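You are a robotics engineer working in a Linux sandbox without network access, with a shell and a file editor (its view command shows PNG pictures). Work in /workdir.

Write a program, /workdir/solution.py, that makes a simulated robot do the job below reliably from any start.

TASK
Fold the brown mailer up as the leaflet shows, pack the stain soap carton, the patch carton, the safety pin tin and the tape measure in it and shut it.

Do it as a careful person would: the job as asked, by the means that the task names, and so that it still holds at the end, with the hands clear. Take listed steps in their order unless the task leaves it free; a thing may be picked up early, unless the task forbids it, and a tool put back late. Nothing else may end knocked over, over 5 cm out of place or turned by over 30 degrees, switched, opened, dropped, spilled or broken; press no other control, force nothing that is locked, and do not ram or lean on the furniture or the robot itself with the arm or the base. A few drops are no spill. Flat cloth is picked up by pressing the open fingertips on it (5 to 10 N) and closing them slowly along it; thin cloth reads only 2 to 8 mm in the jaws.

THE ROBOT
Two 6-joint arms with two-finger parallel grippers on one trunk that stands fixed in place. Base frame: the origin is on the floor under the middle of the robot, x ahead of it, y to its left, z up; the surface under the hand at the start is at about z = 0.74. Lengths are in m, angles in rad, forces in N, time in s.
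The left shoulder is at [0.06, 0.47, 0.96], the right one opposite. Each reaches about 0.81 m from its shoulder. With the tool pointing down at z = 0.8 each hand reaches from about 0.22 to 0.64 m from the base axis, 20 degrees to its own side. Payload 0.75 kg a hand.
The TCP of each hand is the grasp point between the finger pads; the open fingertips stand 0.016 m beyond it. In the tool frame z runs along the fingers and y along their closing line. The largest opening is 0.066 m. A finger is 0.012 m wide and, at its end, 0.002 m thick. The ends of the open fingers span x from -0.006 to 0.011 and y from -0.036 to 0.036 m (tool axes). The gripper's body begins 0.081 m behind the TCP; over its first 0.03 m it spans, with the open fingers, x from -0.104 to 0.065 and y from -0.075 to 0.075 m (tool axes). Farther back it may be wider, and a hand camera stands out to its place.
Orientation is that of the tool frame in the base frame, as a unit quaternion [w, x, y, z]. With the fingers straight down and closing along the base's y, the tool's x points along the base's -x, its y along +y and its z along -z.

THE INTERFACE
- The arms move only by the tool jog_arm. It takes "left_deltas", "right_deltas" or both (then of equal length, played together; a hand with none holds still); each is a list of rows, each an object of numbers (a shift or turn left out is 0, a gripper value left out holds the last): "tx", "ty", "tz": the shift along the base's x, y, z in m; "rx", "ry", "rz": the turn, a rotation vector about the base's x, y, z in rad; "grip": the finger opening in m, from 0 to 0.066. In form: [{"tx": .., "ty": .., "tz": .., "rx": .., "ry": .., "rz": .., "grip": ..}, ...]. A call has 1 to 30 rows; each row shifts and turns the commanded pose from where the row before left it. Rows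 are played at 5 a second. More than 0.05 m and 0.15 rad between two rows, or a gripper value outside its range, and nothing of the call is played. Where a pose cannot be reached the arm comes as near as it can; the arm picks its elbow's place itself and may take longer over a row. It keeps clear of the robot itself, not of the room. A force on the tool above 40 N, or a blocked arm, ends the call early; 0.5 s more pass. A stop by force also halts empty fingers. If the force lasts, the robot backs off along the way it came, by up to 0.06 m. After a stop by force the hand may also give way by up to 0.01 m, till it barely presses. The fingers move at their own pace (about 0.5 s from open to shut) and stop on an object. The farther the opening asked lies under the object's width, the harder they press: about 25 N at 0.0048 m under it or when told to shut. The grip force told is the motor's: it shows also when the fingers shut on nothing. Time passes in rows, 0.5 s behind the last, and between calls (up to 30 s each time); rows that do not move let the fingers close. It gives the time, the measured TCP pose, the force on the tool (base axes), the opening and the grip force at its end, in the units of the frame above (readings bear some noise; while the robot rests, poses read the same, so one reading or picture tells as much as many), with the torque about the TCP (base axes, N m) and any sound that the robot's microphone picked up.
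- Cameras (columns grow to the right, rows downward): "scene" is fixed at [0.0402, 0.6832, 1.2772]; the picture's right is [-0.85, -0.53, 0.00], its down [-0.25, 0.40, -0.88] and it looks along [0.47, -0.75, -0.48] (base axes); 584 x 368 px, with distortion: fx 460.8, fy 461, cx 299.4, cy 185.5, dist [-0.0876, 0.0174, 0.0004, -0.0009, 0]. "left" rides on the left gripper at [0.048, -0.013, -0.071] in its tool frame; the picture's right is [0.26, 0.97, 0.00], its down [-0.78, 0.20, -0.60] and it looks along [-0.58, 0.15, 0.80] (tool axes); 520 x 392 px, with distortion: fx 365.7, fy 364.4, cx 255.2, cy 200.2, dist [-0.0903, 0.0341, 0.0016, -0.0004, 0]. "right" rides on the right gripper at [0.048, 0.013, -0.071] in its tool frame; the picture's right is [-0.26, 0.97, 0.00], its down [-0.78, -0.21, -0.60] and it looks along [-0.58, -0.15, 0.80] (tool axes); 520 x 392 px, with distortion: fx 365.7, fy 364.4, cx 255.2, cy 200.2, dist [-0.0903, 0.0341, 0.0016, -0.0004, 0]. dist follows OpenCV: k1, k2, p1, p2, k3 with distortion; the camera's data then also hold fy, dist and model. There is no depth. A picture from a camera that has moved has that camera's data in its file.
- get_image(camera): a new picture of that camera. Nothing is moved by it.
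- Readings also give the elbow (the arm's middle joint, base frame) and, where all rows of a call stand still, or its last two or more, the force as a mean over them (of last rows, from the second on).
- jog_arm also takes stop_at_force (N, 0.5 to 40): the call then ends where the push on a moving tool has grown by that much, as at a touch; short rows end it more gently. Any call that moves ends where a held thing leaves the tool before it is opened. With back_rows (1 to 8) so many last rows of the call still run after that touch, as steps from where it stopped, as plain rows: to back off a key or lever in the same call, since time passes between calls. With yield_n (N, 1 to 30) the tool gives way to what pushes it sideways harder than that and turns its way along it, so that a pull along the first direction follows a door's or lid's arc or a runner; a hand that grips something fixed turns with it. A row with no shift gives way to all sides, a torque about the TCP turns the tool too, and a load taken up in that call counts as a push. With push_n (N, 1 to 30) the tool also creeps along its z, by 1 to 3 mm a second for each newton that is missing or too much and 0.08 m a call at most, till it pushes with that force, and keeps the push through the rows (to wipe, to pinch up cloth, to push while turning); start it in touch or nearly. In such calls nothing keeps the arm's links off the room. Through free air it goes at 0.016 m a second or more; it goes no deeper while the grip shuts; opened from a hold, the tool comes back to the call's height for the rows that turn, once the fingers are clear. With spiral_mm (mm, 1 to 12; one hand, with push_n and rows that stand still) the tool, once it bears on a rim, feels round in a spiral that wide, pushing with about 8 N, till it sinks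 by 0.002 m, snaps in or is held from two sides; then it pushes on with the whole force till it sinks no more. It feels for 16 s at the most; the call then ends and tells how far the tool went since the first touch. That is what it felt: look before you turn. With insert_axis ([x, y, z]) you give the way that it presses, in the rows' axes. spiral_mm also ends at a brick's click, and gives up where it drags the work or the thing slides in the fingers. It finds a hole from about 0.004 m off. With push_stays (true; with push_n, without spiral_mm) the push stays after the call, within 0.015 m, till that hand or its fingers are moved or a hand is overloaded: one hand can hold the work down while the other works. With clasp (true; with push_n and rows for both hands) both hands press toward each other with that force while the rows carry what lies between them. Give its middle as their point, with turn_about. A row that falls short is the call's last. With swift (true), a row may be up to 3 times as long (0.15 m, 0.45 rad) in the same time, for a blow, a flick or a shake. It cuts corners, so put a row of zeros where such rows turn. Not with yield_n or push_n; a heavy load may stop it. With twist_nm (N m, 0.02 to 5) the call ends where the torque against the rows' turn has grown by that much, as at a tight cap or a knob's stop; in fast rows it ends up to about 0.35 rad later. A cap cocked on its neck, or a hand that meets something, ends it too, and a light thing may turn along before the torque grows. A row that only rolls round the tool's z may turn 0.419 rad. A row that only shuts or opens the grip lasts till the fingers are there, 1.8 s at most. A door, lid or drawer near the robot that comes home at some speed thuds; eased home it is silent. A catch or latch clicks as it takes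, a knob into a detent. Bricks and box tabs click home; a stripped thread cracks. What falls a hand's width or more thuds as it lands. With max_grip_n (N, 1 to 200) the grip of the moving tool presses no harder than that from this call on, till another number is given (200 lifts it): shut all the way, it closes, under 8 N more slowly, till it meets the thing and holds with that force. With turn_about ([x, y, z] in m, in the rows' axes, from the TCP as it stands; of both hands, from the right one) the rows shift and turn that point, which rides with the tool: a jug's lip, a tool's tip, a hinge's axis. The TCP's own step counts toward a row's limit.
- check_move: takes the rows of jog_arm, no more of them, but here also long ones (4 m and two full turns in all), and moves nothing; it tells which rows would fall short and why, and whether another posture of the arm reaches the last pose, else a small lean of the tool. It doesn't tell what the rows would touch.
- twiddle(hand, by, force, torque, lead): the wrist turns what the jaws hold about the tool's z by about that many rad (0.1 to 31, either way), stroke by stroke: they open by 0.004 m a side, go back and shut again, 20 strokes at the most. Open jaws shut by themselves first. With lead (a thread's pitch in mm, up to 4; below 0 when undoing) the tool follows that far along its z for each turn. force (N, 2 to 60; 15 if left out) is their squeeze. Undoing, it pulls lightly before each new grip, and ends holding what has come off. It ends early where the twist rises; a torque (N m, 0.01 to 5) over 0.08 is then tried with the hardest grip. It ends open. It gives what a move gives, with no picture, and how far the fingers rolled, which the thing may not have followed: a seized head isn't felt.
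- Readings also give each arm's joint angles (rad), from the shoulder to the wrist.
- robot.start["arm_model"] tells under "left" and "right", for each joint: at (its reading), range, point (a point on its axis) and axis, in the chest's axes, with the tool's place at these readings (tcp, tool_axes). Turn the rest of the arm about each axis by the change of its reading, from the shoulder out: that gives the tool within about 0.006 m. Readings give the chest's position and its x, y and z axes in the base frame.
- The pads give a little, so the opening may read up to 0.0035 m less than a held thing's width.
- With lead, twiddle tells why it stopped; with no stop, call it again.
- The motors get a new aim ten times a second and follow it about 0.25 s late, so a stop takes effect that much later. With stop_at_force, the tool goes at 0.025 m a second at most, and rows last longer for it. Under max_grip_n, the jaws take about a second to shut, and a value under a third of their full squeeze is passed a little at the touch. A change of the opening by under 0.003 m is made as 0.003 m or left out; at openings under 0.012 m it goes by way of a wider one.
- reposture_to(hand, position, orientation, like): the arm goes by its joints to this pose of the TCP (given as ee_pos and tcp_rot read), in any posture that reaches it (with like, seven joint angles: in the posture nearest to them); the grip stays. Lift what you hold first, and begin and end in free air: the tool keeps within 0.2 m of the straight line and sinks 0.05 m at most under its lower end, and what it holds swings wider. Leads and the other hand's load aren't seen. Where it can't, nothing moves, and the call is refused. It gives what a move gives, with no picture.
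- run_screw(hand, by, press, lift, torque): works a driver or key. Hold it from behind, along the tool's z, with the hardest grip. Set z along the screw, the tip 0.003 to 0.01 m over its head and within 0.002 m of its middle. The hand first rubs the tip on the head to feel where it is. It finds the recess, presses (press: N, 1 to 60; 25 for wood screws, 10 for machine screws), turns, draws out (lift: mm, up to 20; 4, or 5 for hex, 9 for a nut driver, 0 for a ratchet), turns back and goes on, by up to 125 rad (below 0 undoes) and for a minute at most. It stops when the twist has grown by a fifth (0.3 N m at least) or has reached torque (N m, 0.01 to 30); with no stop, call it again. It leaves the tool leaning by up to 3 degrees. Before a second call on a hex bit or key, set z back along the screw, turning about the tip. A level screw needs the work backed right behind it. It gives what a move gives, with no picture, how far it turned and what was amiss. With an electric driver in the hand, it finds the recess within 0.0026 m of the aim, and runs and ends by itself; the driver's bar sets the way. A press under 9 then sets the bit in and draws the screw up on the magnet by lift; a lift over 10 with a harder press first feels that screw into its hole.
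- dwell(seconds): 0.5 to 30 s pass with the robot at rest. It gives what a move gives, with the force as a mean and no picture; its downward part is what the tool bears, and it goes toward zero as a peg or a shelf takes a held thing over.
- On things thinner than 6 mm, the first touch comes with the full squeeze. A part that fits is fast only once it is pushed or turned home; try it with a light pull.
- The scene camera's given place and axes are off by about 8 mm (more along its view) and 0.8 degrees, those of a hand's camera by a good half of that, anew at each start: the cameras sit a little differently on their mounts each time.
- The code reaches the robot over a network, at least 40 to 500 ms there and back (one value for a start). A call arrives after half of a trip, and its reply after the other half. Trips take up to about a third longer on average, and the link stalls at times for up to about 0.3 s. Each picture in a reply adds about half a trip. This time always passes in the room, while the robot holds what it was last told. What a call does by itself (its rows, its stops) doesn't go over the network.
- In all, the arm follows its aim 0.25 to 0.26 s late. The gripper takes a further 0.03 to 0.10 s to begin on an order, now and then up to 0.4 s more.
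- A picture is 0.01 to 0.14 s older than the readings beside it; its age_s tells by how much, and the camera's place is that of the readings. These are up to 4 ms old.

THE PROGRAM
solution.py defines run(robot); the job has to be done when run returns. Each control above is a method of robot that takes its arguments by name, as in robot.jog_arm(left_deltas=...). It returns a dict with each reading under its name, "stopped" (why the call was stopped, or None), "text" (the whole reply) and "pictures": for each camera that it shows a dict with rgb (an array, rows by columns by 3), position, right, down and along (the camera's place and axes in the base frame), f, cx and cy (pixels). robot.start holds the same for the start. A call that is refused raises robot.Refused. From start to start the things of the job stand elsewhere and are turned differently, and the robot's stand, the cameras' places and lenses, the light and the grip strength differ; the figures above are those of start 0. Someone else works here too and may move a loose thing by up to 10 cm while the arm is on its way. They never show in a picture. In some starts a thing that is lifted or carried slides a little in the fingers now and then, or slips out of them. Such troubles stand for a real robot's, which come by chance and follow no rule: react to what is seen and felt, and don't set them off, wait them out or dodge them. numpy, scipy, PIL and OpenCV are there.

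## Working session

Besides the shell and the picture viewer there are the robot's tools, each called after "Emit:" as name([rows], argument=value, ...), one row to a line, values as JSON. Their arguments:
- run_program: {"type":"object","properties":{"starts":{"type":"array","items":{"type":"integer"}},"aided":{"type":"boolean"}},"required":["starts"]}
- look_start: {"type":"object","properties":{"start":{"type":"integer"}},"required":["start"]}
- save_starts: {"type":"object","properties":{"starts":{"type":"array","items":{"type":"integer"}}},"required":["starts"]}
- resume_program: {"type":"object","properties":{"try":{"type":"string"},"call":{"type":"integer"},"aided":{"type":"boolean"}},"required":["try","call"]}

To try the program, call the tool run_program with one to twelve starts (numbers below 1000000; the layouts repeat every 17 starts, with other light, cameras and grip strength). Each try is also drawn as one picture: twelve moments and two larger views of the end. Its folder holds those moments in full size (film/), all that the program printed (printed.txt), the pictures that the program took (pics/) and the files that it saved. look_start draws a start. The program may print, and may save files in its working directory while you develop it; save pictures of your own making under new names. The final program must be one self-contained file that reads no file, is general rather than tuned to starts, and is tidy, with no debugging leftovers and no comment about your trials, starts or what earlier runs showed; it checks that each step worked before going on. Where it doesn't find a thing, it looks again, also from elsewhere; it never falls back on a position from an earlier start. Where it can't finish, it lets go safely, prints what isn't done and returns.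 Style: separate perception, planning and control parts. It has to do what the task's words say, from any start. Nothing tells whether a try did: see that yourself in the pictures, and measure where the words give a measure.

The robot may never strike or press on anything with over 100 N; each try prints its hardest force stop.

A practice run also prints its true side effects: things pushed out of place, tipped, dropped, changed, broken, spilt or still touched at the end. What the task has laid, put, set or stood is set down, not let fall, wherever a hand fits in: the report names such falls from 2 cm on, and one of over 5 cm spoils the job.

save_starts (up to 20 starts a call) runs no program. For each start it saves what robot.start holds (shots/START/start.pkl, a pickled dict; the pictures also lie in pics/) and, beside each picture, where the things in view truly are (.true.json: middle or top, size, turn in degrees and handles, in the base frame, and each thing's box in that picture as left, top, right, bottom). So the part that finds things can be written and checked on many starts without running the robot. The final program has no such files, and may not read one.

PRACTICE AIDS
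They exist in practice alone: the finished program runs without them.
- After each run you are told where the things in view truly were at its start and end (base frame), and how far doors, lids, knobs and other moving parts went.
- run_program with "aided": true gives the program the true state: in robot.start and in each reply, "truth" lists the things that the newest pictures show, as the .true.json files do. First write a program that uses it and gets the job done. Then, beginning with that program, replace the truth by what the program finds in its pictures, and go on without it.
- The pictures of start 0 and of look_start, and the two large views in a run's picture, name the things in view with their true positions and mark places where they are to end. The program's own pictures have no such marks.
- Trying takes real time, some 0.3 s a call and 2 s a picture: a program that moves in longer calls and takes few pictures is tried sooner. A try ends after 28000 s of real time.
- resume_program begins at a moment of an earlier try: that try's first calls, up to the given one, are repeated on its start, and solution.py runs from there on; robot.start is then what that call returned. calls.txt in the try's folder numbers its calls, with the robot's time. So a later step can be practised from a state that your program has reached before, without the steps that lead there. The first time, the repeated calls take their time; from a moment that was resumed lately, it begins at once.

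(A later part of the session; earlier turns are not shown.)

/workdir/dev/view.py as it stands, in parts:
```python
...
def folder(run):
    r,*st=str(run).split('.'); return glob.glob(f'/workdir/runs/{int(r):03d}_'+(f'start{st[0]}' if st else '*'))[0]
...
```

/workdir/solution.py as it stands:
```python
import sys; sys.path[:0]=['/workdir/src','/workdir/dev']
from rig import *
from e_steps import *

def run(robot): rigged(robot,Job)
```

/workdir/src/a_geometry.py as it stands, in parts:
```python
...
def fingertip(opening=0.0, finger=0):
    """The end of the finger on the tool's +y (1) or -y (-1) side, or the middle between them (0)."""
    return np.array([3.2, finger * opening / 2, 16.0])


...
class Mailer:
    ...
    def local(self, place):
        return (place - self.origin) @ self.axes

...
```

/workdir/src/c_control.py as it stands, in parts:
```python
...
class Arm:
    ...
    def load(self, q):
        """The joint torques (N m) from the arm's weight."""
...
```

```bash
cd /workdir && cat src/b_perception.py
```

```text
from a_geometry import *


# =====================================================================================================
# Perception: models of the mailer, the fingers and the goods are laid over the pictures' edges.
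# =====================================================================================================

CARD_WARMTH, CARD_REDNESS = 0.45, 0.185
COARSE = 4
CAMERAS = ("scene", "left", "right")


def blurred(image, width):
    return cv2.GaussianBlur(image, (0, 0), width)


def sample(image, pixels):
    pixels = np.atleast_2d(pixels.astype("f4").T).T.reshape(len(pixels), -1, 2)
    return cv2.remap(image, pixels, None, cv2.INTER_LINEAR, borderValue=np.nan).squeeze()


def tints(rgb):
    """log(red / blue) and log(red / green), which hardly change with the light's strength."""
    logs = np.log(rgb + 2)
    return logs[..., 0] - logs[..., 2], logs[..., 0] - logs[..., 1]


def white_balance(picture):
    """The gains that make the table grey, from a picture that shows mostly table and card."""
    rgb = blurred(picture["rgb"].astype("f4"), 2)[::4, ::4]
    warmth, redness = tints(rgb[rgb.mean(2) > 80])
    casts = np.arange(-0.25, 0.21, 0.01)
    cast = max(casts, key=lambda cast: sum(np.exp(-((warmth - cast - step) / 0.04) ** 2).sum() for step in (0, CARD_WARMTH)))
    card = warmth - cast > CARD_WARMTH / 2
    near = np.abs(warmth - cast - CARD_WARMTH * card) < 0.06
    return np.exp([0, np.median((redness - CARD_REDNESS * card)[near]), cast]).astype("f4")


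class View:
    """A picture without its lens's distortion, with the camera's place and axes (right, down, along)."""

    def __init__(self, picture, gains, place, axes, doubt):
        self.focal, self.centre = np.array([picture["f"], picture.get("fy", picture["f"])]), np.array([picture["cx"], picture["cy"]])
        lens = np.vstack([np.c_[np.diag(self.focal), self.centre], UP])
        self.rgb = blurred(cv2.undistort(picture["rgb"], lens, np.array(picture.get("dist", np.zeros(5)))).astype("f4") * gains, 0.8)
        self.place, self.axes, self.doubt = place, axes, np.repeat([doubt[0], doubt[1] * DEG], 3)
        self.shape = self.rgb.shape[:2]
        warmth, redness = tints(blurred(self.rgb, 0.8))
        off = np.hypot((warmth - np.clip(warmth, CARD_WARMTH, 0.62)) / 0.2, (redness - 0.42 * warmth) / 0.075)
        self.card = np.clip(3 - 3 * off, -1, 1)
        self.card[(self.rgb.max(2) < 62) & (self.card < 0.5)] = 0
        self.hidden = np.zeros(self.shape, "f4")
        self.hide([])

    def hide(self, parts):
        """Leaves out what may be covered by these convex parts of the robot."""
        for corners in parts:
            if ((corners - self.place) @ self.axes[:, 2]).min() > 0:
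                cv2.fillConvexPoly(self.hidden, cv2.convexHull(self.pixels(corners).astype("i4")), 1)
        self.hidden = cv2.dilate(self.hidden, np.ones((5, 5), "u1"))
        self.evidence = cv2.resize(self.card * (1 - self.hidden), None, fx=1 / COARSE, fy=1 / COARSE, interpolation=cv2.INTER_AREA)

    def nudged(self, nudge):
        view = copy.copy(self)
        view.place, view.axes = self.place + nudge[:3], turn(nudge[3:]) @ self.axes
        return view

    def pixels(self, points):
        seen = (points - self.place) @ self.axes
        return self.centre + self.focal * seen[..., :2] / np.maximum(seen[..., 2:], 12)

    def silhouette(self, polygons, shrink=1, hull=False):
        mask = np.zeros((self.shape[0] // shrink, self.shape[1] // shrink), "u1")
        corners = np.round(16 * ((self.pixels(np.vstack(polygons)) + 0.5) / shrink - 0.5)).astype("i4")
        for polygon in np.split(corners, np.cumsum([len(polygon) for polygon in polygons[:-1]])):
            cv2.fillPoly(mask, [cv2.convexHull(polygon) if hull else polygon], 1, shift=4)
        return mask

    def across(self, points, tangents, outward):
        """For points on edges: their pixels, the edges' outward normals there, and how many pixels they
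        move along those for each mm in space."""
        pixels = self.pixels(points)
        slopes = np.stack([self.pixels(points + step) - pixels for step in np.eye(3) / 10], 1) * 10
        along = np.einsum("ni,nij->nj", tangents, slopes)
        normals = along[:, ::-1] * (1, -1) / (np.linalg.norm(along, axis=1, keepdims=True) + 1e-9)
        slopes = np.einsum("nij,nj->ni", slopes, normals)
        sign = np.sign((slopes * outward).sum(1, keepdims=True))
        return pixels, sign * normals, sign * slopes

    def edge_offsets(self, signal, pixels, normals, reach, inside=None):
        """How far along each normal the signal falls most steeply; NaN where it doesn't fall."""
        steps = np.arange(-reach - 3, reach + 3.1, 0.5)
        lines = pixels[:, None] + steps[:, None] * normals[:, None]
        values = sample(signal, lines).reshape(len(pixels), -1)
        falls = (values[:, 4:-8] - values[:, 8:-4]) / (values[:, 2:-10] + 25)
        merit = falls * (1 - 0.4 * np.abs(steps[6:-6]) / reach)
        if inside is not None:
            within = sample(inside, lines).reshape(len(pixels), -1)
            merit *= (within[:, :-12] > 0.2) & (within[:, 12:] < 0.1) & (sample(self.hidden, lines[:, 6:-6]).reshape(len(pixels), -1) < 0.5)
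        best = np.clip(np.nan_to_num(merit).argmax(1), 1, merit.shape[1] - 2)
        before, peak, after = np.take_along_axis(values[:, 4:-8] - values[:, 8:-4], best[:, None] + (-1, 0, 1), 1).T
        offsets = steps[6:-6][best] + np.clip(0.25 * (before - after) / np.minimum(before - 2 * peak + after, -1e-6), -0.5, 0.5)
        return np.where(merit[np.arange(len(best)), best] > 0.08, offsets, np.nan)


def climb(score, start, steps, rounds=3):
    """Pattern search for the best score, with steps that are halved from round to round."""
    best, top = np.array(start, float), score(start)
    for moves in np.diag(steps)[np.nonzero(steps)] / 2.0 ** np.arange(rounds)[:, None, None]:
        for _ in range(12):
            before = top
            for move in np.r_[moves, -moves]:
                value = score(best + move)
                if value > top:
                    best, top = best + move, value
            if top == before:
                break
    return best


def refine(views, measure, reaches, start=(), prior=(), doubts=()):
    """Robust Gauss-Newton for a model's state and a nudge of each camera. measure(view, state, reach) gives
    edge points, their offsets and slopes, and the offsets' columns for the state."""
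    size, state = len(start), np.r_[start, np.zeros(6 * len(views))]
    prior, weights = np.r_[prior, state[size:]], np.concatenate([doubts] + [view.doubt for view in views]) ** -2.0
    for reach in reaches:
        matrix, vector = np.diag(weights), weights * (prior - state)
        for first, view in zip(range(size, len(state), 6), views):
            view = view.nudged(state[first:first + 6])
            points, offsets, slopes, columns = measure(view, state[:size], reach)
            rows = np.zeros((len(points), len(state)))
            rows[:, :size], rows[:, first:first + 6] = columns, -np.c_[slopes, np.cross(points - view.place, slopes)]
            rows, offsets = rows[np.isfinite(offsets)], offsets[np.isfinite(offsets)]
            trust = 0.4 / (1 + (offsets / (0.3 * reach)) ** 2)
            matrix, vector = matrix + rows.T @ (trust[:, None] * rows), vector + rows.T @ (trust * offsets)
        state = state + np.linalg.solve(matrix, vector)
    return state[:size], state[size:].reshape(-1, 6), np.linalg.inv(matrix)


# ----- the mailer

def rim_samples():
    """Points along both edges of each panel's rim, with the edge's direction and its two faces' normals."""
    rows, panels = [], []
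    for index, (_, _, _, outline) in enumerate(PANELS.values()):
        sense = np.sign(cv2.contourArea(outline.astype("f4"), True))
        for a, b in zip(outline, np.roll(outline, -1, 0)):
            count, along = int(np.linalg.norm(b - a) / 5), unit(np.r_[b - a, 0])
            for share in (np.arange(count) + 0.5) / max(count, 1):
                rows += [((*(a + share * (b - a)), w), along, sense * cross(along, UP), face * UP) for w, face in ((0, -1), (CARD, 1))]
                panels += [index, index]
    return np.array(rows), np.array(panels)


def swung_by(panel):
    return [] if panel == "base" else [panel] + swung_by(PANELS[panel][0])


RIM, RIM_PANEL = rim_samples()
FARTHEST = np.array([120 if crease.endswith(("tuck", "inner")) else 100 for crease in CREASES])
SWUNG = np.array([[crease in swung_by(panel) for crease in CREASES] for panel in PANELS])


def faces(frames, levels=(CARD / 2,)):
    return [PANELS[name][3] @ axes[:, :2].T + origin + w * axes[:, 2] for name, (axes, origin) in frames.items() for w in levels]


def overlap(views, polygons):
    """How much more card than other things the views show where the polygons would be."""
    return sum(view.evidence[view.silhouette(polygons, COARSE) > 0].sum() for view in views)


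def mailer_edges(view, state, reach):
    """The measure for the mailer: its outline against whatever is not card."""
    mailer = Mailer.of(state)
    frames = mailer.frames()
    axes, origins = (np.array(some) for some in zip(*frames.values()))
    points, tangents, rim, face = np.einsum("nij,nkj->kni", axes[RIM_PANEL], RIM)
    points = points + origins[RIM_PANEL]
    sight = view.place - points
    pixels, normals, slopes = view.across(points, tangents, rim + face)
    covered = view.silhouette(faces(frames, (0, CARD))) + view.hidden
    clear = (sample(covered, pixels + 2.2 * normals) < 0.3) & (sample(covered, pixels + 4 * normals) < 0.3)
    clear &= ((sight * rim).sum(1) * (sight * face).sum(1) < 0) & (sight @ view.axes[:, 2] < -40)
    clear &= np.linalg.norm(np.cross(sight, tangents), axis=1) > 0.25 * np.linalg.norm(sight, axis=1)
    clear &= sample(np.abs(view.card), pixels - 3 * normals) > 0.1
    if not clear.any():
        return np.zeros((0, 3)), np.zeros(0), np.zeros((0, 3)), np.zeros((0, len(state)))
    points, slopes = points[clear], slopes[clear]
    offsets = view.edge_offsets(view.rgb[..., 0] - view.rgb[..., 2], pixels[clear], normals[clear], reach, view.card)
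    hinges = np.array([(frames[name][0] @ PANELS[name][2], frames[name][0] @ PANELS[name][1] + frames[name][1]) for name in CREASES])
    moments = np.cross(points, slopes)
    swings = moments @ hinges[:, 0].T + slopes @ np.cross(hinges[:, 1], hinges[:, 0]).T
    yaw = moments[:, 2] + slopes @ cross(mailer.origin, UP)
    return points, offsets, slopes, np.c_[slopes[:, :2], DEG * yaw, DEG * swings * SWUNG[RIM_PANEL[clear]]]


def agreement(views, nudges, state):
    """How many points of the mailer's outline should show in the views, and the share of them that does."""
    offsets = np.concatenate([mailer_edges(view.nudged(nudge), state, 3)[1] for view, nudge in zip(views, nudges)])
    return len(offsets), np.sum(np.abs(offsets) < 1.5) / max(len(offsets), 1)


def search_table(views, mailer, reach, swing):
    """The best place and turn for the mailer, as it is folded, within a reach and a swing of where it was."""
    polygons = faces(Mailer(0, 0, 0, mailer.folds).frames())
    corners, cuts = np.vstack(polygons), np.cumsum([len(polygon) for polygon in polygons[:-1]])

    def score(pose):
        return overlap(views, np.split(corners @ turn(UP * pose[2] * DEG).T + (*pose[:2], 0), cuts))
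    shifts = np.linspace(-reach, reach, 2 * round(reach / 35) + 1)
    poses = sorted(mailer.state[:3] + block(shifts, shifts, np.linspace(-swing, swing, 2 * round(swing / 15) + 1)), key=score)
    return Mailer(*max((climb(score, pose, (16, 16, 8), 4) for pose in poses[-4:]), key=score), mailer.folds)


def fit_mailer(views, mailer, doubts):
    """The mailer's state that suits both the views and what was expected, its doubts, and the agreement."""
    def score(state):
        return overlap(views, faces(Mailer.of(state).frames())) - 4 * (((state - mailer.state) / doubts) ** 2).sum()
    state = mailer.state
    for index in 3 + np.nonzero(doubts[3:] > 4)[0]:
        folds = np.clip(state[index] + doubts[index] * np.linspace(-3, 3, 13), -15, FARTHEST[index - 3])
        state = max(state + np.outer(folds - state[index], np.eye(len(state))[index]), key=score)
    state = climb(score, state, doubts * (doubts > 2.5), 2)
    state, nudges, spread = refine(views, mailer_edges, (12, 12, 8, 8, 5, 5, 3, 3, 2.5), state, mailer.state, doubts)
    return Mailer.of(state), np.sqrt(np.diag(spread)[:len(state)]), agreement(views, nudges, state)


def refit_mailer(views, mailer, doubts, creases):
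    """As fit_mailer, where some creases may be folded quite otherwise than was thought."""
    doubts = np.maximum(doubts, np.r_[5, 5, 2.5, 28 * np.isin(CREASES, creases)])
    return fit_mailer(views, fit_mailer(views, mailer, doubts)[0], doubts)


def track_mailer(views, mailer, doubts, creases, lost=False):
    """As fit_mailer, but where the outline doesn't agree, other folds of some creases are tried, and other places."""
    def better(other):
        return other if other[2][1] > found[2][1] + 0.1 and np.prod(other[2]) > np.prod(found[2]) else found
    found = refit_mailer(views, mailer, doubts, creases) if lost else fit_mailer(views, mailer, doubts)
    if found[2][1] < 0.78 and not lost:
        found = better(refit_mailer(views, mailer, doubts, creases))
    if found[2][1] < (0.85 if lost else 0.7):
        found = better(refit_mailer(views, search_table(views, mailer, 140 if lost else 105, 30), np.r_[8, 8, 4, doubts[3:]], creases if lost else ()))
    return found


# ----- the goods

# log(red / green) and log(blue / green) of each one's paint, as a complex number.
PAINTS = {"patch carton": -0.45 + 0.46j, "stain soap carton": -0.38 - 0.39j, "safety pin tin": 0.95 - 0.05j, "tape measure": 0.13 - 0.88j}


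def likeness(view, name):
    """1 where a view shows the paint of one of the goods, -1 where it doesn't, 0 where it can't tell."""
    warmth, redness = tints(view.rgb)
    ratio = (redness + 1j * (redness - warmth)) / PAINTS[name]
    like = np.clip(np.minimum((ratio.real - 0.3) / 0.2, (0.33 * ratio.real - np.abs(ratio.imag)) / 0.06), -1, 1)
    return like * (view.rgb.max(2) > np.where(like > 0, 25, 45)) * (1 - view.hidden)


def painted(view, good):
    """The pixels where a good would show its paint: all over, but for the white half of a carton's top."""
    mask = view.silhouette([good.corners()], hull=True)
    return mask & ~view.silhouette([good.white_half()]) if good.is_carton else mask


def paint_patches(view, like, level):
    """The places at a level of those patches of paint that have about the size of a good and are over the table."""
    _, _, stats, middles = cv2.connectedComponentsWithStats(cv2.morphologyEx((like > 0).astype("u1"), cv2.MORPH_CLOSE, np.ones((5, 5), "u1")))
    for area, middle in zip(stats[1:, cv2.CC_STAT_AREA], middles[1:]):
        ray = view.axes @ np.r_[(middle - view.centre) / view.focal, 1]
        depth = (level - view.place[2]) / min(ray[2], -1e-3)
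        place = view.place + depth * ray
        if 500 < area * (depth / view.focal[0]) ** 2 < 5500 and 100 < place[0] < 650 and abs(place[1]) < 650:
            yield place


def find_good(view, name, level, near=False):
    """Where a view shows a good that lies flat at about a level, or None. From near, its size tells its true level."""
    like, swing = likeness(view, name), "carton" in name

    def good(pose):
        return Good(name, pose[:3], pose[3]).with_paint_at(pose[:3])

    def score(pose):
        return cv2.sumElems(like * painted(view, good(pose)))[0]

    def whiteness(pose):
        return cv2.mean(view.rgb.min(2), view.silhouette([good(pose).white_half()]))[0]
    poses = [np.r_[place, yaw] for place in paint_patches(view, like, level + GOODS[name][2]) for yaw in range(0, 360, 15 if swing else 360)]
    if not poses:
        return None
    pose = climb(score, max(poses, key=score), (4, 4, 0, 8 * swing), 2)
    pose = climb(score, max(pose, pose + (0, 0, 0, 180 * swing), key=whiteness), (4, 4, 0, 4 * swing), 3)
    if near:
        sight = np.r_[(view.place - pose[:3]) / (view.place[2] - pose[2]), 0]
        pose = max((climb(score, pose + rise * sight, (1, 1, 0, 1.5 * swing), 2) for rise in range(-10, 11, 2)), key=score)
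    shown, outline = like[painted(view, good(pose)) > 0], cv2.convexHull(view.pixels(good(pose).corners()).astype("f4"))
    whole = np.sum(view.silhouette([good(pose).corners()], hull=True) * (1 - view.hidden)) > 0.75 * cv2.contourArea(outline)
    return good(pose) if whole and np.sum(shown > 0) > 0.5 * len(shown) else None


# ----- calibration

def camera_mount(hand, errors=np.zeros(6)):
    s = SIDE[hand]
    axes = Rotation.from_euler("ZYZ", (165.12 * s, 36.63, -90), degrees=True).as_matrix()
    return np.array([48.0, -12.7 * s, -70.7]) + errors[:3], turn(errors[3:]) @ axes


def stated_pose(picture):
    return 1000 * np.array(picture["position"]), Rotation.from_matrix(np.c_[picture["right"], picture["down"], picture["along"]]).as_matrix()


def locate_camera(view, mailer):
    """Where a camera really is, going by the flat blank: the view from there, the pose's spread, and the agreement."""
    polygons = faces(mailer.frames())
    swing = climb(lambda swing: overlap([view.nudged(np.r_[0, 0, 0, swing])], polygons), np.zeros(3), np.full(3, 2 * DEG))
    view = view.nudged(np.r_[0, 0, 0, swing])

    def measure(view, _, reach):
        *found, columns = mailer_edges(view, mailer.state, reach)
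        return *found, columns[:, :0]
    _, nudges, spread = refine([view], measure, (14, 14, 14, 8, 8, 5, 5, 3, 3, 2, 2))
    return view.nudged(nudges[0]), spread, agreement([view], nudges, mailer.state)


def locate_fingers(hand, pictures, gains):
    """The errors of a hand camera's mount and their spread, from the outline of the wide open fingers."""
    typical = np.percentile([picture["rgb"] for picture in pictures], 70, axis=0).astype("u1")
    view = View(pictures[0] | {"rgb": typical}, gains, *camera_mount(hand), (4, 0.4))
    edges = [((8.1, 35.4, 16), (0.208, 0.408, -1), (1, 0, 0), np.linspace(3, 30, 8)),
             ((8.1, 33, 16), (-1, 0, 0), (0, -1, 0.5), np.linspace(2, 8, 6)),
             ((-1.7, 33, 16), (-0.35, 0.094, -1), (-1, -1, 0), np.linspace(3, 45, 10))]
    points, tangents, outward = np.array([np.array([np.add(corner, step * np.array(along)), along, out]) * (1, side, 1)
                                          for side in (-1, 1) for corner, along, out, steps in edges for step in steps]).transpose(1, 0, 2)
    grey = view.rgb.mean(2)
    darkness, logs = grey.max() - grey, np.log(grey + 5)

    def contrast(shift):
        pixels, normals, _ = view.nudged(np.r_[shift, 0, 0, 0]).across(points, tangents, outward)
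        return np.nansum(np.minimum(sample(logs, pixels + 5 * normals) - sample(logs, pixels - 5 * normals), 0.6))

    def measure(view, _, reach):
        pixels, normals, slopes = view.across(points, tangents, outward)
        return points, view.edge_offsets(darkness, pixels, normals, reach), slopes, np.zeros((len(points), 0))
    shift = np.r_[max(block(*[np.arange(-12, 13, 2)] * 3), key=contrast), 0, 0, 0]
    _, nudges, spread = refine([view.nudged(shift)], measure, (9, 9, 5, 5, 3, 3))
    return shift + nudges[0], spread


class Eyes:
    """The three cameras, placed by the arms' readings and by what the calibration found."""
    BEAM = [block((60, BEAM_FRONT), (y, y + 80), (790, BEAM_TOP)) for y in range(-560, 500, 80)]
    ARM_DOUBTS = np.r_[DEG * np.array([1.5, 1.5, 1.5, 3, 3, 3]), 8, 8, 8, np.full(3, 0.5 * DEG), DEG * np.array([0, 0.2, 0.2, 1.5, 1.5, 1.5])]

    def __init__(self, robot, arms):
        self.robot, self.arms = robot, arms
        self.gains = {camera: white_balance(picture) for camera, picture in robot.start["pictures"].items()}
        self.mounts, self.scene = {hand: np.zeros(6) for hand in HANDS}, stated_pose(robot.start["pictures"]["scene"])

    def picture(self, camera):
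        return self.robot.get_image(camera=camera)["pictures"][camera]

    def readings(self, hand, picture):
        """The joint readings that belong to a picture."""
        (place, axes), (offset, slant) = stated_pose(picture), camera_mount(hand)
        q = self.arms[hand].chain.joints(place - axes @ slant.T @ offset, axes @ slant.T)
        return self.arms[hand].q if q is None else q

    def camera_pose(self, hand, q, errors, mount):
        (place, axes), (offset, slant) = self.arms[hand].pose(q, errors), camera_mount(hand, mount)
        return place + axes @ offset, axes @ slant

    def view(self, camera, doubt, picture=None):
        picture = picture or self.picture(camera)
        if camera == "scene":
            pose = self.scene
        else:
            pose = self.camera_pose(camera, self.readings(camera, picture), self.arms[camera].errors, self.mounts[camera])
        view, parts = View(picture, self.gains[camera], *pose, doubt), list(self.BEAM)
        for hand, arm in self.arms.items():
            place, axes = arm.pose()
            parts += [place + corners @ axes.T for corners in hand_parts(arm.opening)[:2 if hand == camera else 6]]
        view.hide(parts)
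        return view

    def sighting(self, hand, mailer):
        """A picture of the flat blank from a hand, with the camera's pose that it shows."""
        picture = self.picture(hand)
        return picture, *locate_camera(self.view(hand, (15, 4), picture), mailer)

    def calibrate(self, sightings, mailer):
        """Fits the errors of both arms and their cameras' mounts, and the blank's true place, to the sightings."""
        floor, terms = np.diag(np.repeat([0.5, 0.1 * DEG], 3) ** 2), []
        for hand, some in sightings.items():
            good = [(self.readings(hand, picture), view, np.linalg.cholesky(np.linalg.inv(spread + floor)))
                    for picture, view, spread, (count, share) in some if count > 40 and share > 0.7]
            if len(good) < 5:
                return None
            mount, spread = locate_fingers(hand, [picture for picture, *_ in some], self.gains[hand])
            terms.append((hand, good, mount, np.linalg.cholesky(np.linalg.inv(spread))))
        scales = np.r_[np.tile(np.r_[self.ARM_DOUBTS, 4, 4, 4, np.full(3, 0.4 * DEG)], 2), 50, 50, 10]

        def residuals(x):
            *errors, shift = np.split(x * scales, [24, 48])
            blank, rows = Mailer(*(mailer.state[:3] + shift)), [x]
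            back = mailer.axes @ blank.axes.T
            for (hand, good, mount, weights), error in zip(terms, errors):
                rows.append((error[18:] - mount) @ weights)
                for q, view, weights in good:
                    place, axes = self.camera_pose(hand, q, error[:18], error[18:])
                    rows.append(np.r_[mailer.at(*blank.local(place)) - view.place, turn_of(back @ axes @ view.axes.T)] @ weights)
            return np.concatenate(rows)
        rough = least_squares(residuals, np.zeros(len(scales)), loss="soft_l1", f_scale=2, max_nfev=15)
        fine = least_squares(residuals, rough.x, loss="cauchy", f_scale=2.5, max_nfev=10)
        *errors, shift = np.split(fine.x * scales, [24, 48])
        for hand, error in zip(sightings, errors):
            self.arms[hand].errors, self.mounts[hand] = error[:18], error[18:]
        blank = Mailer(*(mailer.state[:3] + shift))
        view = locate_camera(self.view("scene", (10, 1)), blank)[0]
        self.scene = view.place, view.axes
        return blank
```

```bash
cd /workdir && cat dev/stub.py dev/make.py dev/rig.py dev/tr.py; grep "==" runs/073_start31/trace.txt
```

```text
import sys
open('/workdir/solution.py','w').write(f'''import sys; sys.path[:0]=['/workdir/src','/workdir/dev']
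from rig import *
from e_steps import *
{open(sys.argv[2]).read() if len(sys.argv)>2 else ""}
def run(robot): rigged(robot,Job{","+sys.argv[1] if len(sys.argv)>1 and sys.argv[1] else ""})
''')
import re,glob
parts=[re.sub(r'^from \w+ import \*\n+','',open(f).read()).strip('\n') for f in sorted(glob.glob('/workdir/src/*.py'))]
open('/workdir/solution.py','w').write('\n\n\n'.join(parts)+'\n')
import sys; sys.path[:0]=['/workdir/src','/workdir/dev']
from view import *
import copy,traceback,json,time
import d_skills,b_perception
TP=np.load('/workdir/dev/true_poses.npy')*[1e3,1e3,1/DEG]
BOARDS=[(415,190),(315,290),(365,240),(315,190),(365,140),(365,140),(365,140),(315,140),(415,190),(315,190),(365,90),(365,140),(315,190),(315,290),(365,140),(315,190),(365,140)]
OFFS={'stain soap carton':(-62,42),'patch carton':(60,-42),'safety pin tin':(-62,-42),'tape measure':(62,42)}
def layout_goods(n): return {k:(np.r_[np.add(BOARDS[n],o),748.],0.) for k,o in OFFS.items()}
def item_pts(name,place,yaw):
    l,w,h=GOODS[name]; return place+np.array([(a*l/2,b*w/2,h) for a in np.linspace(-1,1,9) for b in np.linspace(-1,1,7) if 'carton' in name or a*a+b*b<=1.05])@turn(UP*yaw*DEG).T
class Dry:
    def __init__(s,n=0): s.n=n; s.start=pickle.load(open(f'/workdir/shots/{n}/start.pkl','rb')); s.time=0
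    def jog_arm(s,**k):
        s.time+=0.9+0.2*max(len(v) for n,v in k.items() if 'deltas' in n); r={'text':'click','stopped':None,'time':s.time}
        for h,a in s.job.hands.arms.items():
            p,R=a.chain.pose(a.goal); q=a.goal; x,y,z,w=Rotation.from_matrix(R).as_quat(); g=[w_['grip'] for w_ in k.get(h+'_deltas',[]) if 'grip' in w_]
            r.update({h+'_ee_pos':p/1e3,h+'_tcp_rot':[w,x,y,z],h+'_joint angles':[q[0],q[1],0,*q[2:]],h+'_wrist_force':-a.push,h+'_opening':0.047 if k.get('max_grip_n')==7 else max(g[-1],0.002*(s.job.rig.where()!='get_behind_')) if g else a.opening/1e3,h+'_grasp_force':7,h+'_moment':[0,0,0]})
        return r
    def get_image(s,camera): s.time+=0.3; return {'pictures':s.start['pictures']}
TRACE={h:[] for h in HANDS}
_rows_to=Arm.rows_to
def rows_to(a,place,axes,grip):
    r=_rows_to(a,place,axes,grip)
    if grip is not None: a.asked=grip
    TRACE[a.hand]+=[(*a.pose(a.goal),max(getattr(a,'asked',66),3))]*len(r); return r
def swept(m,job,k,n0):
    n=max(len(v) for q,v in k.items() if 'deltas' in q); worst={}; T={}
    for h in HANDS: T[h]=TRACE[h][:n]; del TRACE[h][:n]
    bx_,by_=BOARDS[n0]; foot=bx_+315
    X={'goods':np.vstack([item_pts(g,v.place,v.yaw) for g,v in job.goods.items() if g not in job.packed]+[[(0,0,0)]]),'leaflet':np.array([(foot+0.45*z,y,740+z) for z in range(0,260,10) for y in range(-400,200,15)])}
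    for i in range(n):
        poses={h:T[h][min(i,len(T[h])-1)] if T[h] else (*job.hands[h].pose(),job.hands[h].opening) for h in HANDS}
        for c,d in clearance(m,poses,4,X).items():
            if 'fing' in c and d>-3 and c.split('~')[1] not in('beam','hand','leaflet'): continue
            if c not in worst or d<worst[c][0]: worst[c]=(d,i)
    return ' '.join(f'{c}:{d:.0f}@{i}' for c,(d,i) in worst.items())
def pack_pic(p): return dict(p,rgb=cv2.imencode('.png',p['rgb'],[cv2.IMWRITE_PNG_COMPRESSION,1])[1])
def unpack_pic(p): return dict(p,rgb=cv2.imdecode(p['rgb'],1))
class Rig:
    """logging proxy for the robot"""
    def __init__(s,robot):
        s.robot=robot; s.start=pickle.load(open('/workdir/shots/0/start.pkl','rb'))|robot.start; s.start['pictures']=pickle.load(open('/workdir/shots/0/start.pkl','rb'))['pictures']|s.start.get('pictures',{}); s.Refused=getattr(robot,'Refused',Exception); s.log=[{}]; s.raw=s.true=None; s.marks={}; s.dry=isinstance(robot,Dry); s.shown=None; s.time=0; s.items={}; s.gauge=None; s.out=open('/dev/null' if s.dry else 'trace.txt','w'); s.seen=set(); s.job=None
    def say(s,*a): print(*a,file=sys.stdout if s.dry else s.out,flush=True)
    def bind(s,job,run=None,mark=None):
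        s.job=job
        if s.dry: s.robot.job=job
        if run:
            s.log=load(run); s.marks=s.log[0]['marks']; n,state,(s.raw,s.gauge,s.items)=s.marks[mark]; s.log=[{k:v for k,v in e.items() if k!='picture'} for e in s.log[:n+1]]
            for k,v in copy.deepcopy(state).items():
                if k=='arms':
                    for h,a in v.items(): job.hands[h].__dict__.update(a)
                elif k=='eyes': job.eyes.__dict__.update(v)
                else: setattr(job,k,v)
        s.take(s.start)
    def mine(s,p): return p if s.gauge is None else s.gauge[1].at(*s.gauge[0].local(p))
    def take(s,r):
        if 'truth' in r:
            s.raw=true_mailer(r['truth'],s.raw)
            if s.raw: s.seen|=s.raw.listed
            for t in r['truth']:
                if 'mailer' not in t['name']: s.items[t['name']]=t
        if s.raw: s.true=Mailer(*s.mine(s.raw.origin)[:2],s.raw.yaw+(s.gauge[1].yaw-s.gauge[0].yaw if s.gauge else 0),s.raw.folds); s.true.tilt=s.raw.tilt
    def goods(s): return {n:(s.mine(np.array(t['centre'])*1e3-UP*t['size'][2]*500),(t['yaw']+(s.gauge[1].yaw-s.gauge[0].yaw)+45)%90-45) for n,t in s.items.items() if n in GOODS and 'centre' in t}
    def mark(s,name):
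        j=s.job; state={k:v for k,v in j.__dict__.items() if k not in('hands','eyes','rig') and not callable(v)}; state['arms']={h:a.__dict__ for h,a in j.hands.arms.items()}
        state['eyes']={k:v for k,v in j.eyes.__dict__.items() if k not in('arms','robot','report') and not callable(v)}
        s.marks[name]=(len(s.log)-1,copy.deepcopy(state),(s.raw,s.gauge,dict(s.items))); s.say(f'== {name}: call {len(s.log)-1} t={s.time:.0f}',mstr(j.mailer))
    def where(s): return [f.name for f in traceback.extract_stack() if f.filename.split('/')[-1] in('d_skills.py','e_steps.py','solution.py') and f.name not in('move','look','approach','see_goods','hold','attempt','work')][-1][:11]
    def jog_arm(s,**k):
        j=s.job; sweep=swept(j.mailer,j,k,s.robot.n) if s.dry else ''
        r=s.robot.jog_arm(**k); s.take(r); s.time=r["time"]; m=j.mailer; out=[]
        for a in j.hands.arms.values(): a.read(r)
        s.log.append(dict(mailer=copy.deepcopy(s.true or m),poses={h:(*a.pose(),a.opening) for h,a in j.hands.arms.items()},time=r['time'],text=r['text'],cmd={h:(a.command,a.goal.copy(),a.q.copy()) for h,a in j.hands.arms.items()}))
        full=max(len(v) for q,v in k.items() if 'deltas' in q)==30
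        for h,a in j.hands.arms.items():
            if h+'_deltas' in k or (h in j.holds and np.linalg.norm(a.pose()[0]-a.pose(a.goal)[0])>7):
                p,R=a.pose(); g=a.pose(a.goal)[0]; f=lambda v:','.join('%.0f'%x for x in v)
                out.append(f'{h[0].upper()} {f(m.local(p+R@fingertip()))}'+('' if s.dry else ('' if full else f' e{f((p-g)@m.axes)}')+f' F{f(a.force@m.axes)}')+f' o{a.opening:.0f}'+(f' g{a.squeeze:.0f}' if 1<a.squeeze<20 else ''))
        snd=[l for l in r['text'].split('\n') if 'heard' in l]
        if sweep or not s.dry: s.say(len(s.log)-1,s.where(),' | '.join(out),sweep,*snd,(r['stopped'] or '')[:110])
        return r
    def get_image(s,camera):
        r=s.robot.get_image(camera=camera); s.take(r); j=s.job
        s.log.append(dict({k:v for k,v in s.log[-1].items() if k in('poses','mailer','cmd')},picture=None if s.dry else pack_pic(r['pictures'][camera]),camera=camera,where=s.where(),arms={h:(a.q.copy(),a.opening) for h,a in j.hands.arms.items()},holds=list(j.holds),goods=s.goods() if s.gauge else None))
        if s.true: s.log[-1]['mailer']=copy.deepcopy(s.true)
        return r
    def save(s):
        s.log[0]={'marks':s.marks}; pickle.dump(s.log,open('/tmp/dry.pkl' if s.dry else 'log.pkl','wb'))
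def dstr(m,true,seen,lim=(1.5,0.8,2.5)):
    d=m.state-true.state; s=('d%.0f,%.0f,%.1f '%tuple(d[:3]) if np.abs(d[:2]).max()>lim[0] or abs(d[2])>lim[1] else '')
    return s+' '.join(f'd{short(k)}={x:.0f}' for k,x in zip(CREASES,d[3:]) if k in seen and abs(x)>lim[2])
def rigged(robot,Job,run=None,mark=None,until=None,crutch=False,script=None):
    rig=Rig(robot); job=Job(rig); rig.bind(job,run,mark); job.rig=rig; track=b_perception.track_mailer
    def tracked(views,prior,doubts,*more):
        if rig.dry: return prior,doubts/2,(500,1.)
        m,d,ag=track(views,prior,doubts,*more); seen,rig.seen=rig.seen,set(); e=rig.log[-1]; e.update(look=(prior,doubts,m,d,ag,seen)); note=''
        if rig.true:
            note=dstr(m,rig.true,seen)
            if crutch and dstr(m,rig.true,seen,(3,1.5,6)):
                note+=' CRUTCH'; m=Mailer(*rig.true.state[:3],m.folds|{k:rig.true.folds[k] for k in seen})
        rig.say(len(rig.log)-1,'  look',mstr(m,old=rig.shown),'[%d %.2f]'%ag,note); rig.shown=m
        return m,d,ag
    d_skills.track_mailer=tracked
    see=job.see_goods
    def see_goods(names,*a,**k):
        if rig.dry: return {n:job.goods.get(n) or Good(n,*layout_goods(robot.n)[n]) for n in names}
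        r=see(names,*a,**k); T=rig.goods() if rig.gauge else {}
        rig.say(len(rig.log)-1,'  goods',*[n[:3]+(':-' if n not in r else ':%.0f,%.0f,%.0f'%tuple(r[n].place)+(' d%.0f,%.0f,%.0f'%tuple(r[n].place-T[n][0]) if n in T and np.abs(r[n].place-T[n][0]).max()>3 else '')) for n in names]); return r
    job.see_goods=see_goods
    if rig.dry:
        once=job.pry_once; job.pry_once=lambda p,*a:(once(p,*a),job.expect({p:20}))[0]
        Arm.rows_to=rows_to; job.eyes.sighting=lambda *a:None; job.eyes.calibrate=lambda *a:Mailer(*TP[robot.n]); job.eyes.view=lambda *a:None; d_skills.search_table=lambda *a:Mailer(*TP[robot.n])
    try:
        def name(f): return getattr(f,'__name__',None) or 'pack_'+f.args[0].split()[0]
        steps=job.steps(); names=[name(f) for _,f,_ in steps]; mark={'pack':'pack_stain'}.get(mark,mark); attempt=job.attempt
        job.steps=lambda:steps[names.index(mark)+1 if mark else 0:names.index(until)+1 if until else None]
        def attempted(what,f,creases):
            ok=attempt(what,f,creases)
            if ok and name(f)=='calibrate' and rig.raw:
                t=TP[np.argmin(np.abs(TP-rig.raw.state[:3]).sum(1))]; t=t if np.abs(t-rig.raw.state[:3]).max()<2 else rig.raw.state[:3]
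                rig.gauge=Mailer(*t),copy.deepcopy(job.mailer); rig.take({}); rig.say('gauge',job.mailer.state[:3]-t)
            if ok: rig.mark(name(f))
            return ok
        job.attempt=attempted; clear=job.stand_clear
        job.stand_clear=lambda:(rig.say(len(rig.log)-1,'TROUBLE',sys.exc_info()[1]),clear())
        if script: script(job,rig)
        else: job.work()
        print('done')
    except Exception: print('call',len(rig.log)-1,rig.where() if False else '',traceback.format_exc()[-(1500 if rig.dry else 300):])
    finally: rig.save()
import sys; sys.path[:0]=['/workdir/src','/workdir/dev']
from rig import *
run,c=sys.argv[1].split(':'); L=load(run); c0,c1=map(int,c.split('-')); T={int(l.split()[0]):l.rstrip() for l in open(folder(run)+'/trace.txt') if l[0].isdigit()}; old=None
for i in range(c0,min(c1+1,len(L))):
    m=L[i].get('mailer'); s=mstr(m,old=old) if m else ''
    if s.strip(): old=m
    if i in T or s.strip(): print((T[i].split("[")[0][:12]+"["+T[i].split("[")[1] if " look" in T.get(i,"") else T.get(i,str(i)))[:130].strip(),'=>' if s.strip() else '',s)
== calibrate: call 42 t=58 @299,-199,15.1 
== survey: call 44 t=68 @299,-199,15.1 
== raise_lid: call 87 t=126 @389,-201,0.0 F=-1 B=42 L=1 T=1 lw=1 rw=10
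== crease_front_wall: call 95 t=139 @389,-200,0.0 F=23 B=39 T=1 lw=2 rw=9
== overfold_back_wall: call 104 t=163 @387,-201,-0.1 F=24 B=80 L=3 T=1 lw=2 rw=-2
== pry_side_walls: call 131 t=195 @387,-197,-2.5 F=24 B=78 L=2 lbe=-1 lo=1 li=18 lw=2 rbe=-1 ri=19 rw=-2
== overfold_front_wall: call 144 t=216 @390,-200,-0.2 F=77 B=77 L=2 lbe=-2 li=18 lw=2 ri=19 rw=-2
== fold_right_ears: call 175 t=263 @395,-196,-0.2 F=67 B=69 L=4 T=-2 lfe=-2 lbe=-2 li=19 rfe=90 rbe=89 ro=45 rt=2 ri=16 rw=3
== fold_left_ears: call 195 t=299 @393,-201,-0.6 F=65 B=65 L=4 T=-2 lfe=84 lbe=81 li=19 lw=1 rfe=91 rbe=89 ro=46 rt=2 ri=17 rw=2
```

```bash
cd /workdir && python dev/tr.py 73.31:195-290 | cut -c1-210
```

```text
195   look l[334 0.90] dlfe=-4 dlbe=-6 drfe=3 drt=3 => @393,-200,-0.5 F=66 B=65 L=3 lfe=87 lbe=88 li=19 rfe=87 rbe=86 ro=47 rt=-1 ri=17 rw=3
196 draw_ears L -3,59,78 e-3,-1,-1 F-3,4,3 o66  
197 draw_ears L -1,62,53 e-1,2,1 F-1,1,16 o11 => F=90 B=87 L=1 lfe=86 lbe=86 lw=-7
198 let_go_of_e L 1,53,94 e1,-1,-0 F4,-4,-3 o12 => F=76 B=80 L=2 lfe=87 lbe=88 lw=-1
199 draw_ears L 6,72,82 e5,1,3 F-1,0,2 o66  
200 draw_ears L 2,75,58 e2,5,-3 F0,3,16 o44 => F=90 B=89 L=4 lfe=82 lbe=86
201 square_wall R -15,-35,150 e-1,3,-3 F-0,0,-3 o36 => L=2
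202 raise_side_ R -54,-207,120 e1,0,1 F2,-0,-2 o66  
205   look @[501 0.96] d0,2,0.2 dF=-6 dlbe=-4 drfe=3  
206 raise_side_ R -38,-131,56 e0,-1,-0 F-2,-1,2 o66  
207 raise_side_ R -39,-87,83 e0,-0,-1 F-2,-3,1 o66 => tilt1 lfe=84 lbe=87 rfe=90 rbe=90 ro=89 rt=-4 ri=10
208 => tilt1 
209 => tilt1 
210   look F[337 0.96] dF=-4 drt=7 dri=5 => tilt1 
211 get_behind_ R -35,-87,94 e-3,2,1 F-2,-1,4 o0 => B=90 lfe=82 lbe=86 rt=8 ri=33
212 roll_side_w R -23,-113,85 e-1,0,0 F3,-2,-2 o0 => rbe=89 ro=82 rt=3 ri=23
215   look @[347 0.95] dF=-4  
216 roll_side_w R -21,-96,54 e-0,-0,-1 F-1,-0,3 o28 => lbe=87 ro=90 rt=87 ri=37
217 roll_side_w R -20,-89,11 e2,0,1 F-2,-2,6 o32 g2 => ro=89 rt=98 ri=61
220   look @[344 0.96] d-2,0,0.3 dF=-4 drt=-4  
221 latch_side_ R -21,-100,14 e1,-0,-0 F4,3,-4 o8 => @392,-198,-0.8 B=91 lfe=85 lbe=89 ro=90 rt=69 ri=111
224   look @[337 0.95] drt=3 dri=-3  
225 latch_side_ R -23,-101,5 e-1,-1,-2 F2,2,12 o9 g8 => lfe=84 lbe=86
226 latch_side_ R -24,-101,7 e-1,-1,-3 F3,2,-4 o9 g8 => tilt1 
227 latch_side_ R -22,-100,18 e-0,0,-2 F3,4,-4 o8 => @390,-197,-0.9 tilt2 lfe=88 lo=2 rt=68 ri=112
228 latch_side_ R -24,-101,5 e-2,-1,-2 F3,3,11 o9 g8 => @389,-199,-1.4 lfe=84 lbe=81 lo=1 rt=69
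229 latch_side_ R -24,-101,8 e-2,-1,-2 F1,2,-5 o9 g8 => tilt1 lbe=82
230 latch_side_ R -22,-100,18 e0,0,-2 F2,4,-5 o8 => @389,-197,-0.9 tilt2 lfe=88 lo=2 rt=68
231 latch_side_ R -25,-101,5 e-3,-1,-2 F2,3,18 o9 g10 => @388,-199,-1.6 lfe=84 lbe=77 lo=1 rt=69 ri=111
232 latch_side_ R -25,-101,7 e-2,-1,-3 F0,3,-2 o9 g10 => tilt1 lbe=78
233 latch_side_ R -21,-99,19 e1,1,-1 F3,2,-5 o8 => @388,-197,-1.2 tilt1 lfe=88 rt=68 ri=112
234 latch_side_ R -24,-100,5 e-2,-0,-2 F4,5,23 o9 g13 => @387,-198,-1.4 lfe=85 lbe=76 rt=70 ri=110
235 TROUBLE the right wall's tabs did not click => tilt1 lbe=75
236 let_go L 2,73,62 e0,1,-2 F4,-4,-4 o59 => @387,-199,-0.7 tilt1 lfe=81 lbe=69
237 let_go L 4,138,90 e2,3,-2 F5,-4,-3 o59 => tilt1 
238 let_go L 2,140,196 e-2,2,-4 F-0,1,-2 o59 => tilt1 
239 let_go L -30,335,229 e-0,3,-0 F4,-3,-0 o66 => tilt1 
240 let_go R -25,-102,15 e-2,-1,-2 F1,1,-3 o23 => @386,-206,0.3 tilt3 F=83 B=84 ro=89 ri=98
241 let_go R -47,-102,83 e-1,-1,-0 F2,2,-3 o23 => @363,-199,3.7 tilt18 ri=97
242 let_go R -47,-102,200 e0,0,-0 F-0,0,-2 o23 g2 => @356,-194,8.3 tilt25 ri=99
243 let_go R -26,-332,230 e0,1,1 F-2,1,-1 o66 => @347,-277,10.0 F=76 B=77 L=4 rfe=85 rbe=86 ro=51 rt=47 ri=61
246   look @[819 0.60] d4,8,3.3 dF=-5 dL=4 dlfe=-3 dlbe=17 drbe=3 dro=-3 drt=24 dri=61  
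247 hold_base R -48,-258,231 e0,-0,0 F-2,1,-2 o66  
248 hold_base R -13,-40,76 F1,-1,2 o36  
249 hold_base R -16,-39,3 e0,1,0 F3,1,16 o36  
250 draw_ears L -2,59,79 e-2,-1,0 F-1,5,3 o66  
251 draw_ears L 9,61,55 e9,1,4 F1,4,18 o12 => B=91 L=-12 lfe=78 lbe=71 rfe=87 rbe=88
252 let_go_of_e L -5,53,94 e-5,-1,-0 F0,-4,-4 o12 => B=79 L=-1 lbe=78 rbe=86
253 draw_ears L 1,71,80 e1,1,1 F-1,5,2 o66  
254 draw_ears L 2,72,60 e2,1,-2 F-0,5,17 o45 => F=86 B=88 lfe=79 lbe=80
255 square_wall R -14,-41,156 e2,2,3 F0,1,-2 o36 => lt=1
256 raise_side_ R -54,-206,120 e2,0,-0 F1,-0,1 o66  
259   look @[475 0.63] d4,6,4.4 dB=-6 dL=10 dlfe=-3 dlbe=7 dro=-5 drt=23 dri=60 drw=5  
260 raise_side_ R -38,-132,56 e0,-1,-0 F0,-1,2 o66  
261 raise_side_ R -39,-88,84 e-1,-1,1 F3,-3,-3 o66 => rbe=90 ro=90
264   look @[260 0.88] d2,0,0.7 dB=-6 dL=9 dlfe=-3 dlbe=6 drt=-43 dri=60 drw=5 => rfe=90
265 get_behind_ R -33,-86,93 e-0,3,-0 F-1,2,3 o0 g19 => rfe=87 rbe=87 ro=52
266 roll_side_w R -20,-114,87 e2,-1,2 F3,-2,-2 o0 g20  
269 TROUBLE the crease of the right outer part stands at 54 degrees  
270 let_go L 8,78,66 e2,-1,-2 F1,-4,-4 o59 => @345,-278,10.3 F=76 B=79 lbe=76
271 let_go L 4,144,91 e1,1,-4 F2,-6,-3 o59  
272 let_go L 5,145,200 e1,0,-0 F0,0,-2 o59  
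273 let_go L 33,333,231 e2,0,2 F0,-0,-3 o66  
274 let_go R -15,-114,96 e1,-0,2 F1,-1,-3 o14  
275 let_go R -29,-163,139 e2,1,-2 F-0,0,-3 o14  
276 let_go R -29,-163,200 e-0,0,-0 F1,-0,-2 o14  
277 let_go R -84,-322,231 e1,-0,1 F-0,-0,-2 o66  
280   look @[760 0.98] dlfe=-3 dlbe=9 dli=-3 drbe=3 drt=-46 dri=47  
281 hold_base R -85,-324,232 e0,-1,2 F-1,1,-2 o66  
282 hold_base R -15,-52,136 F-0,-1,1 o36  
283 hold_base R -19,-41,3 e-3,-1,0 F1,0,15 o36  
284 draw_ears L -3,60,79 e-3,-1,1 F-1,5,3 o66  
285 draw_ears L -3,61,54 e-3,0,2 F-2,7,18 o13 => F=92 B=91 lw=1 rfe=89 rbe=88
286 let_go_of_e L 1,62,53 e1,7,-40 F3,-11,-14 o12 => @346,-279,9.6 F=80 B=89 lfe=80 rfe=87 rbe=87
287 draw_ears L 0,67,83 e0,-3,5 F-1,6,3 o66 => F=76 B=79
288 draw_ears L 4,74,58 e4,4,-3 F-0,5,15 o45 => F=90 B=89 lfe=77
289 square_wall R -15,-42,154 e1,1,1 F1,0,-2 o36  
290 raise_side_ R -56,-206,122 e-1,-2,-1 F0,1,1 o66 => lbe=77
```

```bash
cd /workdir && cat > dev/latch.py <<'EOF'
import sys; sys.path[:0]=['/workdir/src','/workdir/dev']
from rig import *
import glob
for run in sys.argv[1:]:
    L=load(run); lines=[l.rstrip() for l in open(folder(run)+'/trace.txt') if l[0].isdigit()]
    seq=[l for l in lines if len(l.split())>1 and l.split()[1] in('roll_side_w','latch_side_')]
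    for a,b in zip(seq,seq[1:]):
        if a.split()[1]=='roll_side_w' and b.split()[1]=='latch_side_':
            i,j=int(a.split()[0]),int(b.split()[0]); h={'R':'right','L':'left'}[b.split()[2]]
            f=lambda k:'%.0f/%.0f/%.0f'%tuple(L[k]['mailer'].folds[f'{h} {p}'] for p in('outer','top','inner'))
            k=j+4; nxt=[l for l in seq if int(l.split()[0])==k]
            m=L[j]['mailer']
            p,R,o=L[j]['poses'][h]
            print(run,h[0],'F%.0f B%.0f'%(m.folds['front'],m.folds['back']),'fe%.0f be%.0f'%(m.folds[f'{h} front ear'],m.folds[f'{h} back ear']),f(i),'>',f(j),'>',f(k),'tip',np.round(m.local(p+R@fingertip()),1),'o%.1f'%o,'ydir',np.round(R[:,1]@m.axes,2),' '.join(nxt[0].split()[3:9])[:50] if nxt else '','CLICK' if 'click' in L[k].get('text','') else '')
EOF
python dev/latch.py 73.20 73.24 73.25 73.27 73.30 73.31 73.33 72.2 72.5 72.6 72.9 72.11 72.13
```

```text
73.20 l F89 B90 fe85 be86 1/-0/17 > 1/-0/17 > 1/-0/17 tip [ 6.3 73.4 57. ] o44.4 ydir [1. 0. 0.] -22,-101,6 e-0,-1,-1 F4,2,15 o9 g8 heard: CLICK
73.20 l F88 B90 fe90 be89 89/98/60 > 90/70/110 > 90/80/100 tip [-23.2  99.5  14.9] o8.9 ydir [-0.  1. -0.] -23,100,2 e-0,0,-5 F2,-6,15 o9 g8 heard: CLICK
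73.24 r F90 B89 fe90 be90 89/98/60 > 90/70/110 > 90/82/99 tip [-21.2 -99.9  14.1] o8.4 ydir [-0.  1.  0.] -24,-99,6 e-2,1,-1 F4,4,12 o9 g7 heard: CLICK
73.24 l F90 B90 fe90 be89 89/98/58 > 90/70/110 > 90/81/99 tip [-23.7  99.4  15.7] o8.4 ydir [-0.  1. -0.] -24,101,2 e-2,1,-5 F-1,1,16 o10 g7 heard: CLICK
73.25 r F90 B89 fe90 be90 89/98/59 > 90/70/110 > 90/81/100 tip [ -21.2 -100.9   14.3] o8.6 ydir [-0.  1.  0.] -21,-100,12 e1,-0,5 F-2,-1,29 o9 g15 heard: CLICK
73.25 l F90 B90 fe90 be90 89/87/72 > 90/70/110 > 90/76/105 tip [-20.1  99.1  12.5] o8.3 ydir [-0.  1.  0.] -23,102,3 e-1,2,-4 F0,2,19 o9 g7 
73.27 r F90 B89 fe90 be90 89/98/58 > 90/70/110 > 90/80/100 tip [ -22.7 -100.1   14.1] o8.3 ydir [-0.  1. -0.] -22,-99,10 e-0,1,3 F-1,-1,22 o9 g10 heard: CLICK
73.27 l F90 B90 fe90 be89 89/98/59 > 90/70/110 > 90/81/99 tip [-18.9  99.6  13.4] o8.3 ydir [-0.  1.  0.] -22,102,2 e0,2,-5 F1,-1,16 o9 g10 heard: CLICK
73.30 r F90 B91 fe90 be90 89/98/59 > 90/70/110 > 90/81/100 tip [-22.1 -99.9  14.1] o8.5 ydir [ 0.  1. -0.] -21,-101,10 e1,-1,3 F-2,-3,26 o8 g16 heard: CLICK
73.30 l F90 B91 fe90 be89 89/98/60 > 90/70/110 > 90/80/100 tip [-18.1  99.9  13.1] o8.5 ydir [-0.  1.  0.] -18,102,10 e4,2,3 F3,-2,22 o9 g19 heard: CLICK
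73.31 r F91 B91 fe90 be90 89/98/61 > 90/69/111 > 90/70/110 tip [ -20.9 -101.5   14. ] o8.2 ydir [-0.  1.  0.] -23,-101,5 e-1,-1,-2 F2,2,12 o9 g8 
73.33 l F91 B90 fe84 be85 1/-0/19 > 1/-0/19 > 1/-0/19 tip [ 5.1 73.8 57.2] o45.1 ydir [1. 0. 0.] 6,73,57 e5,4,-5 F2,-1,14 o45 | R 
73.33 l F91 B87 fe90 be88 89/98/60 > 90/70/110 > 90/80/100 tip [-17.1 100.6  13.4] o8.5 ydir [ 0.  1. -0.] -21,102,3 e1,2,-4 F1,-1,17 o9 g7 heard: CLICK
72.2 l F89 B87 fe79 be78 1/-0/19 > 1/-0/19 > 1/-0/19 tip [ 3.4 71.7 57.3] o46.0 ydir [ 1. -0.  0.] 4,73,57 e2,5,-5 F2,0,12 o46 | R CLICK
72.2 l F89 B88 fe90 be89 89/98/59 > 90/70/110 > 90/81/99 tip [-17.9  99.3  14.6] o8.4 ydir [-0.  1. -0.] -24,101,2 e-1,1,-5 F2,-5,15 o9 g6 heard: CLICK
72.5 r F88 B89 fe90 be90 89/98/60 > 90/72/109 > 90/80/100 tip [-22.7 -99.8  14.3] o8.4 ydir [-0.  1.  0.] -24,-99,5 e-2,1,-1 F1,1,10 o9 g10 heard: CLICK
72.5 l F88 B89 fe90 be90 89/98/60 > 90/69/111 > 90/80/100 tip [-18.6  99.8  12.9] o8.4 ydir [-0.  1.  0.] -20,102,9 e2,2,2 F3,-2,21 o9 g18 heard: CLICK
72.6 r F88 B86 fe90 be90 89/98/59 > 90/70/110 > 90/81/99 tip [ -22.8 -101.5   13.3] o8.4 ydir [-0.  1. -0.] -24,-100,4 e-2,-0,-3 F-0,0,14 o9 g8 heard: CLICK
72.6 l F88 B88 fe90 be90 89/98/60 > 90/71/109 > 90/81/100 tip [-17.4  98.3  14.3] o8.4 ydir [ 0.  1. -0.] -24,101,3 e-2,1,-4 F3,-4,16 o9 g7 heard: CLICK
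72.9 r F90 B89 fe90 be90 89/98/55 > 90/70/110 > 90/80/100 tip [ -22.9 -101.9   13.2] o8.2 ydir [-0.  1.  0.] -24,-102,4 e-2,-2,-3 F0,-1,16 o9 g6 heard: CLICK
72.9 l F90 B91 fe90 be89 89/98/60 > 90/69/111 > 90/81/100 tip [-22.7  99.5  13.8] o8.2 ydir [-0.  1. -0.] -23,100,2 e-1,1,-5 F2,-2,16 o9 g6 heard: CLICK
72.11 r F90 B89 fe90 be90 89/98/59 > 90/70/110 > 90/78/102 tip [ -23.1 -100.5   15. ] o8.4 ydir [-0.  1.  0.] -23,-100,13 e-1,0,6 F-8,-6,33 o8 
72.11 l F89 B90 fe90 be90 89/98/59 > 90/70/110 > 90/72/108 tip [-19.8  99.4  13.1] o8.4 ydir [-0.  1.  0.] -18,102,12 e4,2,5 F2,0,23 o8 
72.13 r F89 B88 fe90 be90 89/98/59 > 90/70/110 > 90/81/100 tip [ -20.3 -100.3   14.3] o8.7 ydir [-0.  1.  0.] -22,-100,7 e0,0,0 F-1,-1,18 o9 g15 heard: CLICK
72.13 l F90 B89 fe90 be90 77/10/26 > 88/-2/7 > 89/-1/5 tip [  9.7 104.3  54.7] o2.2 ydir [-0.   1.  -0.1] 8,103,55 e29,4,48 F-6,8,1 o3 g8 stopped 
```

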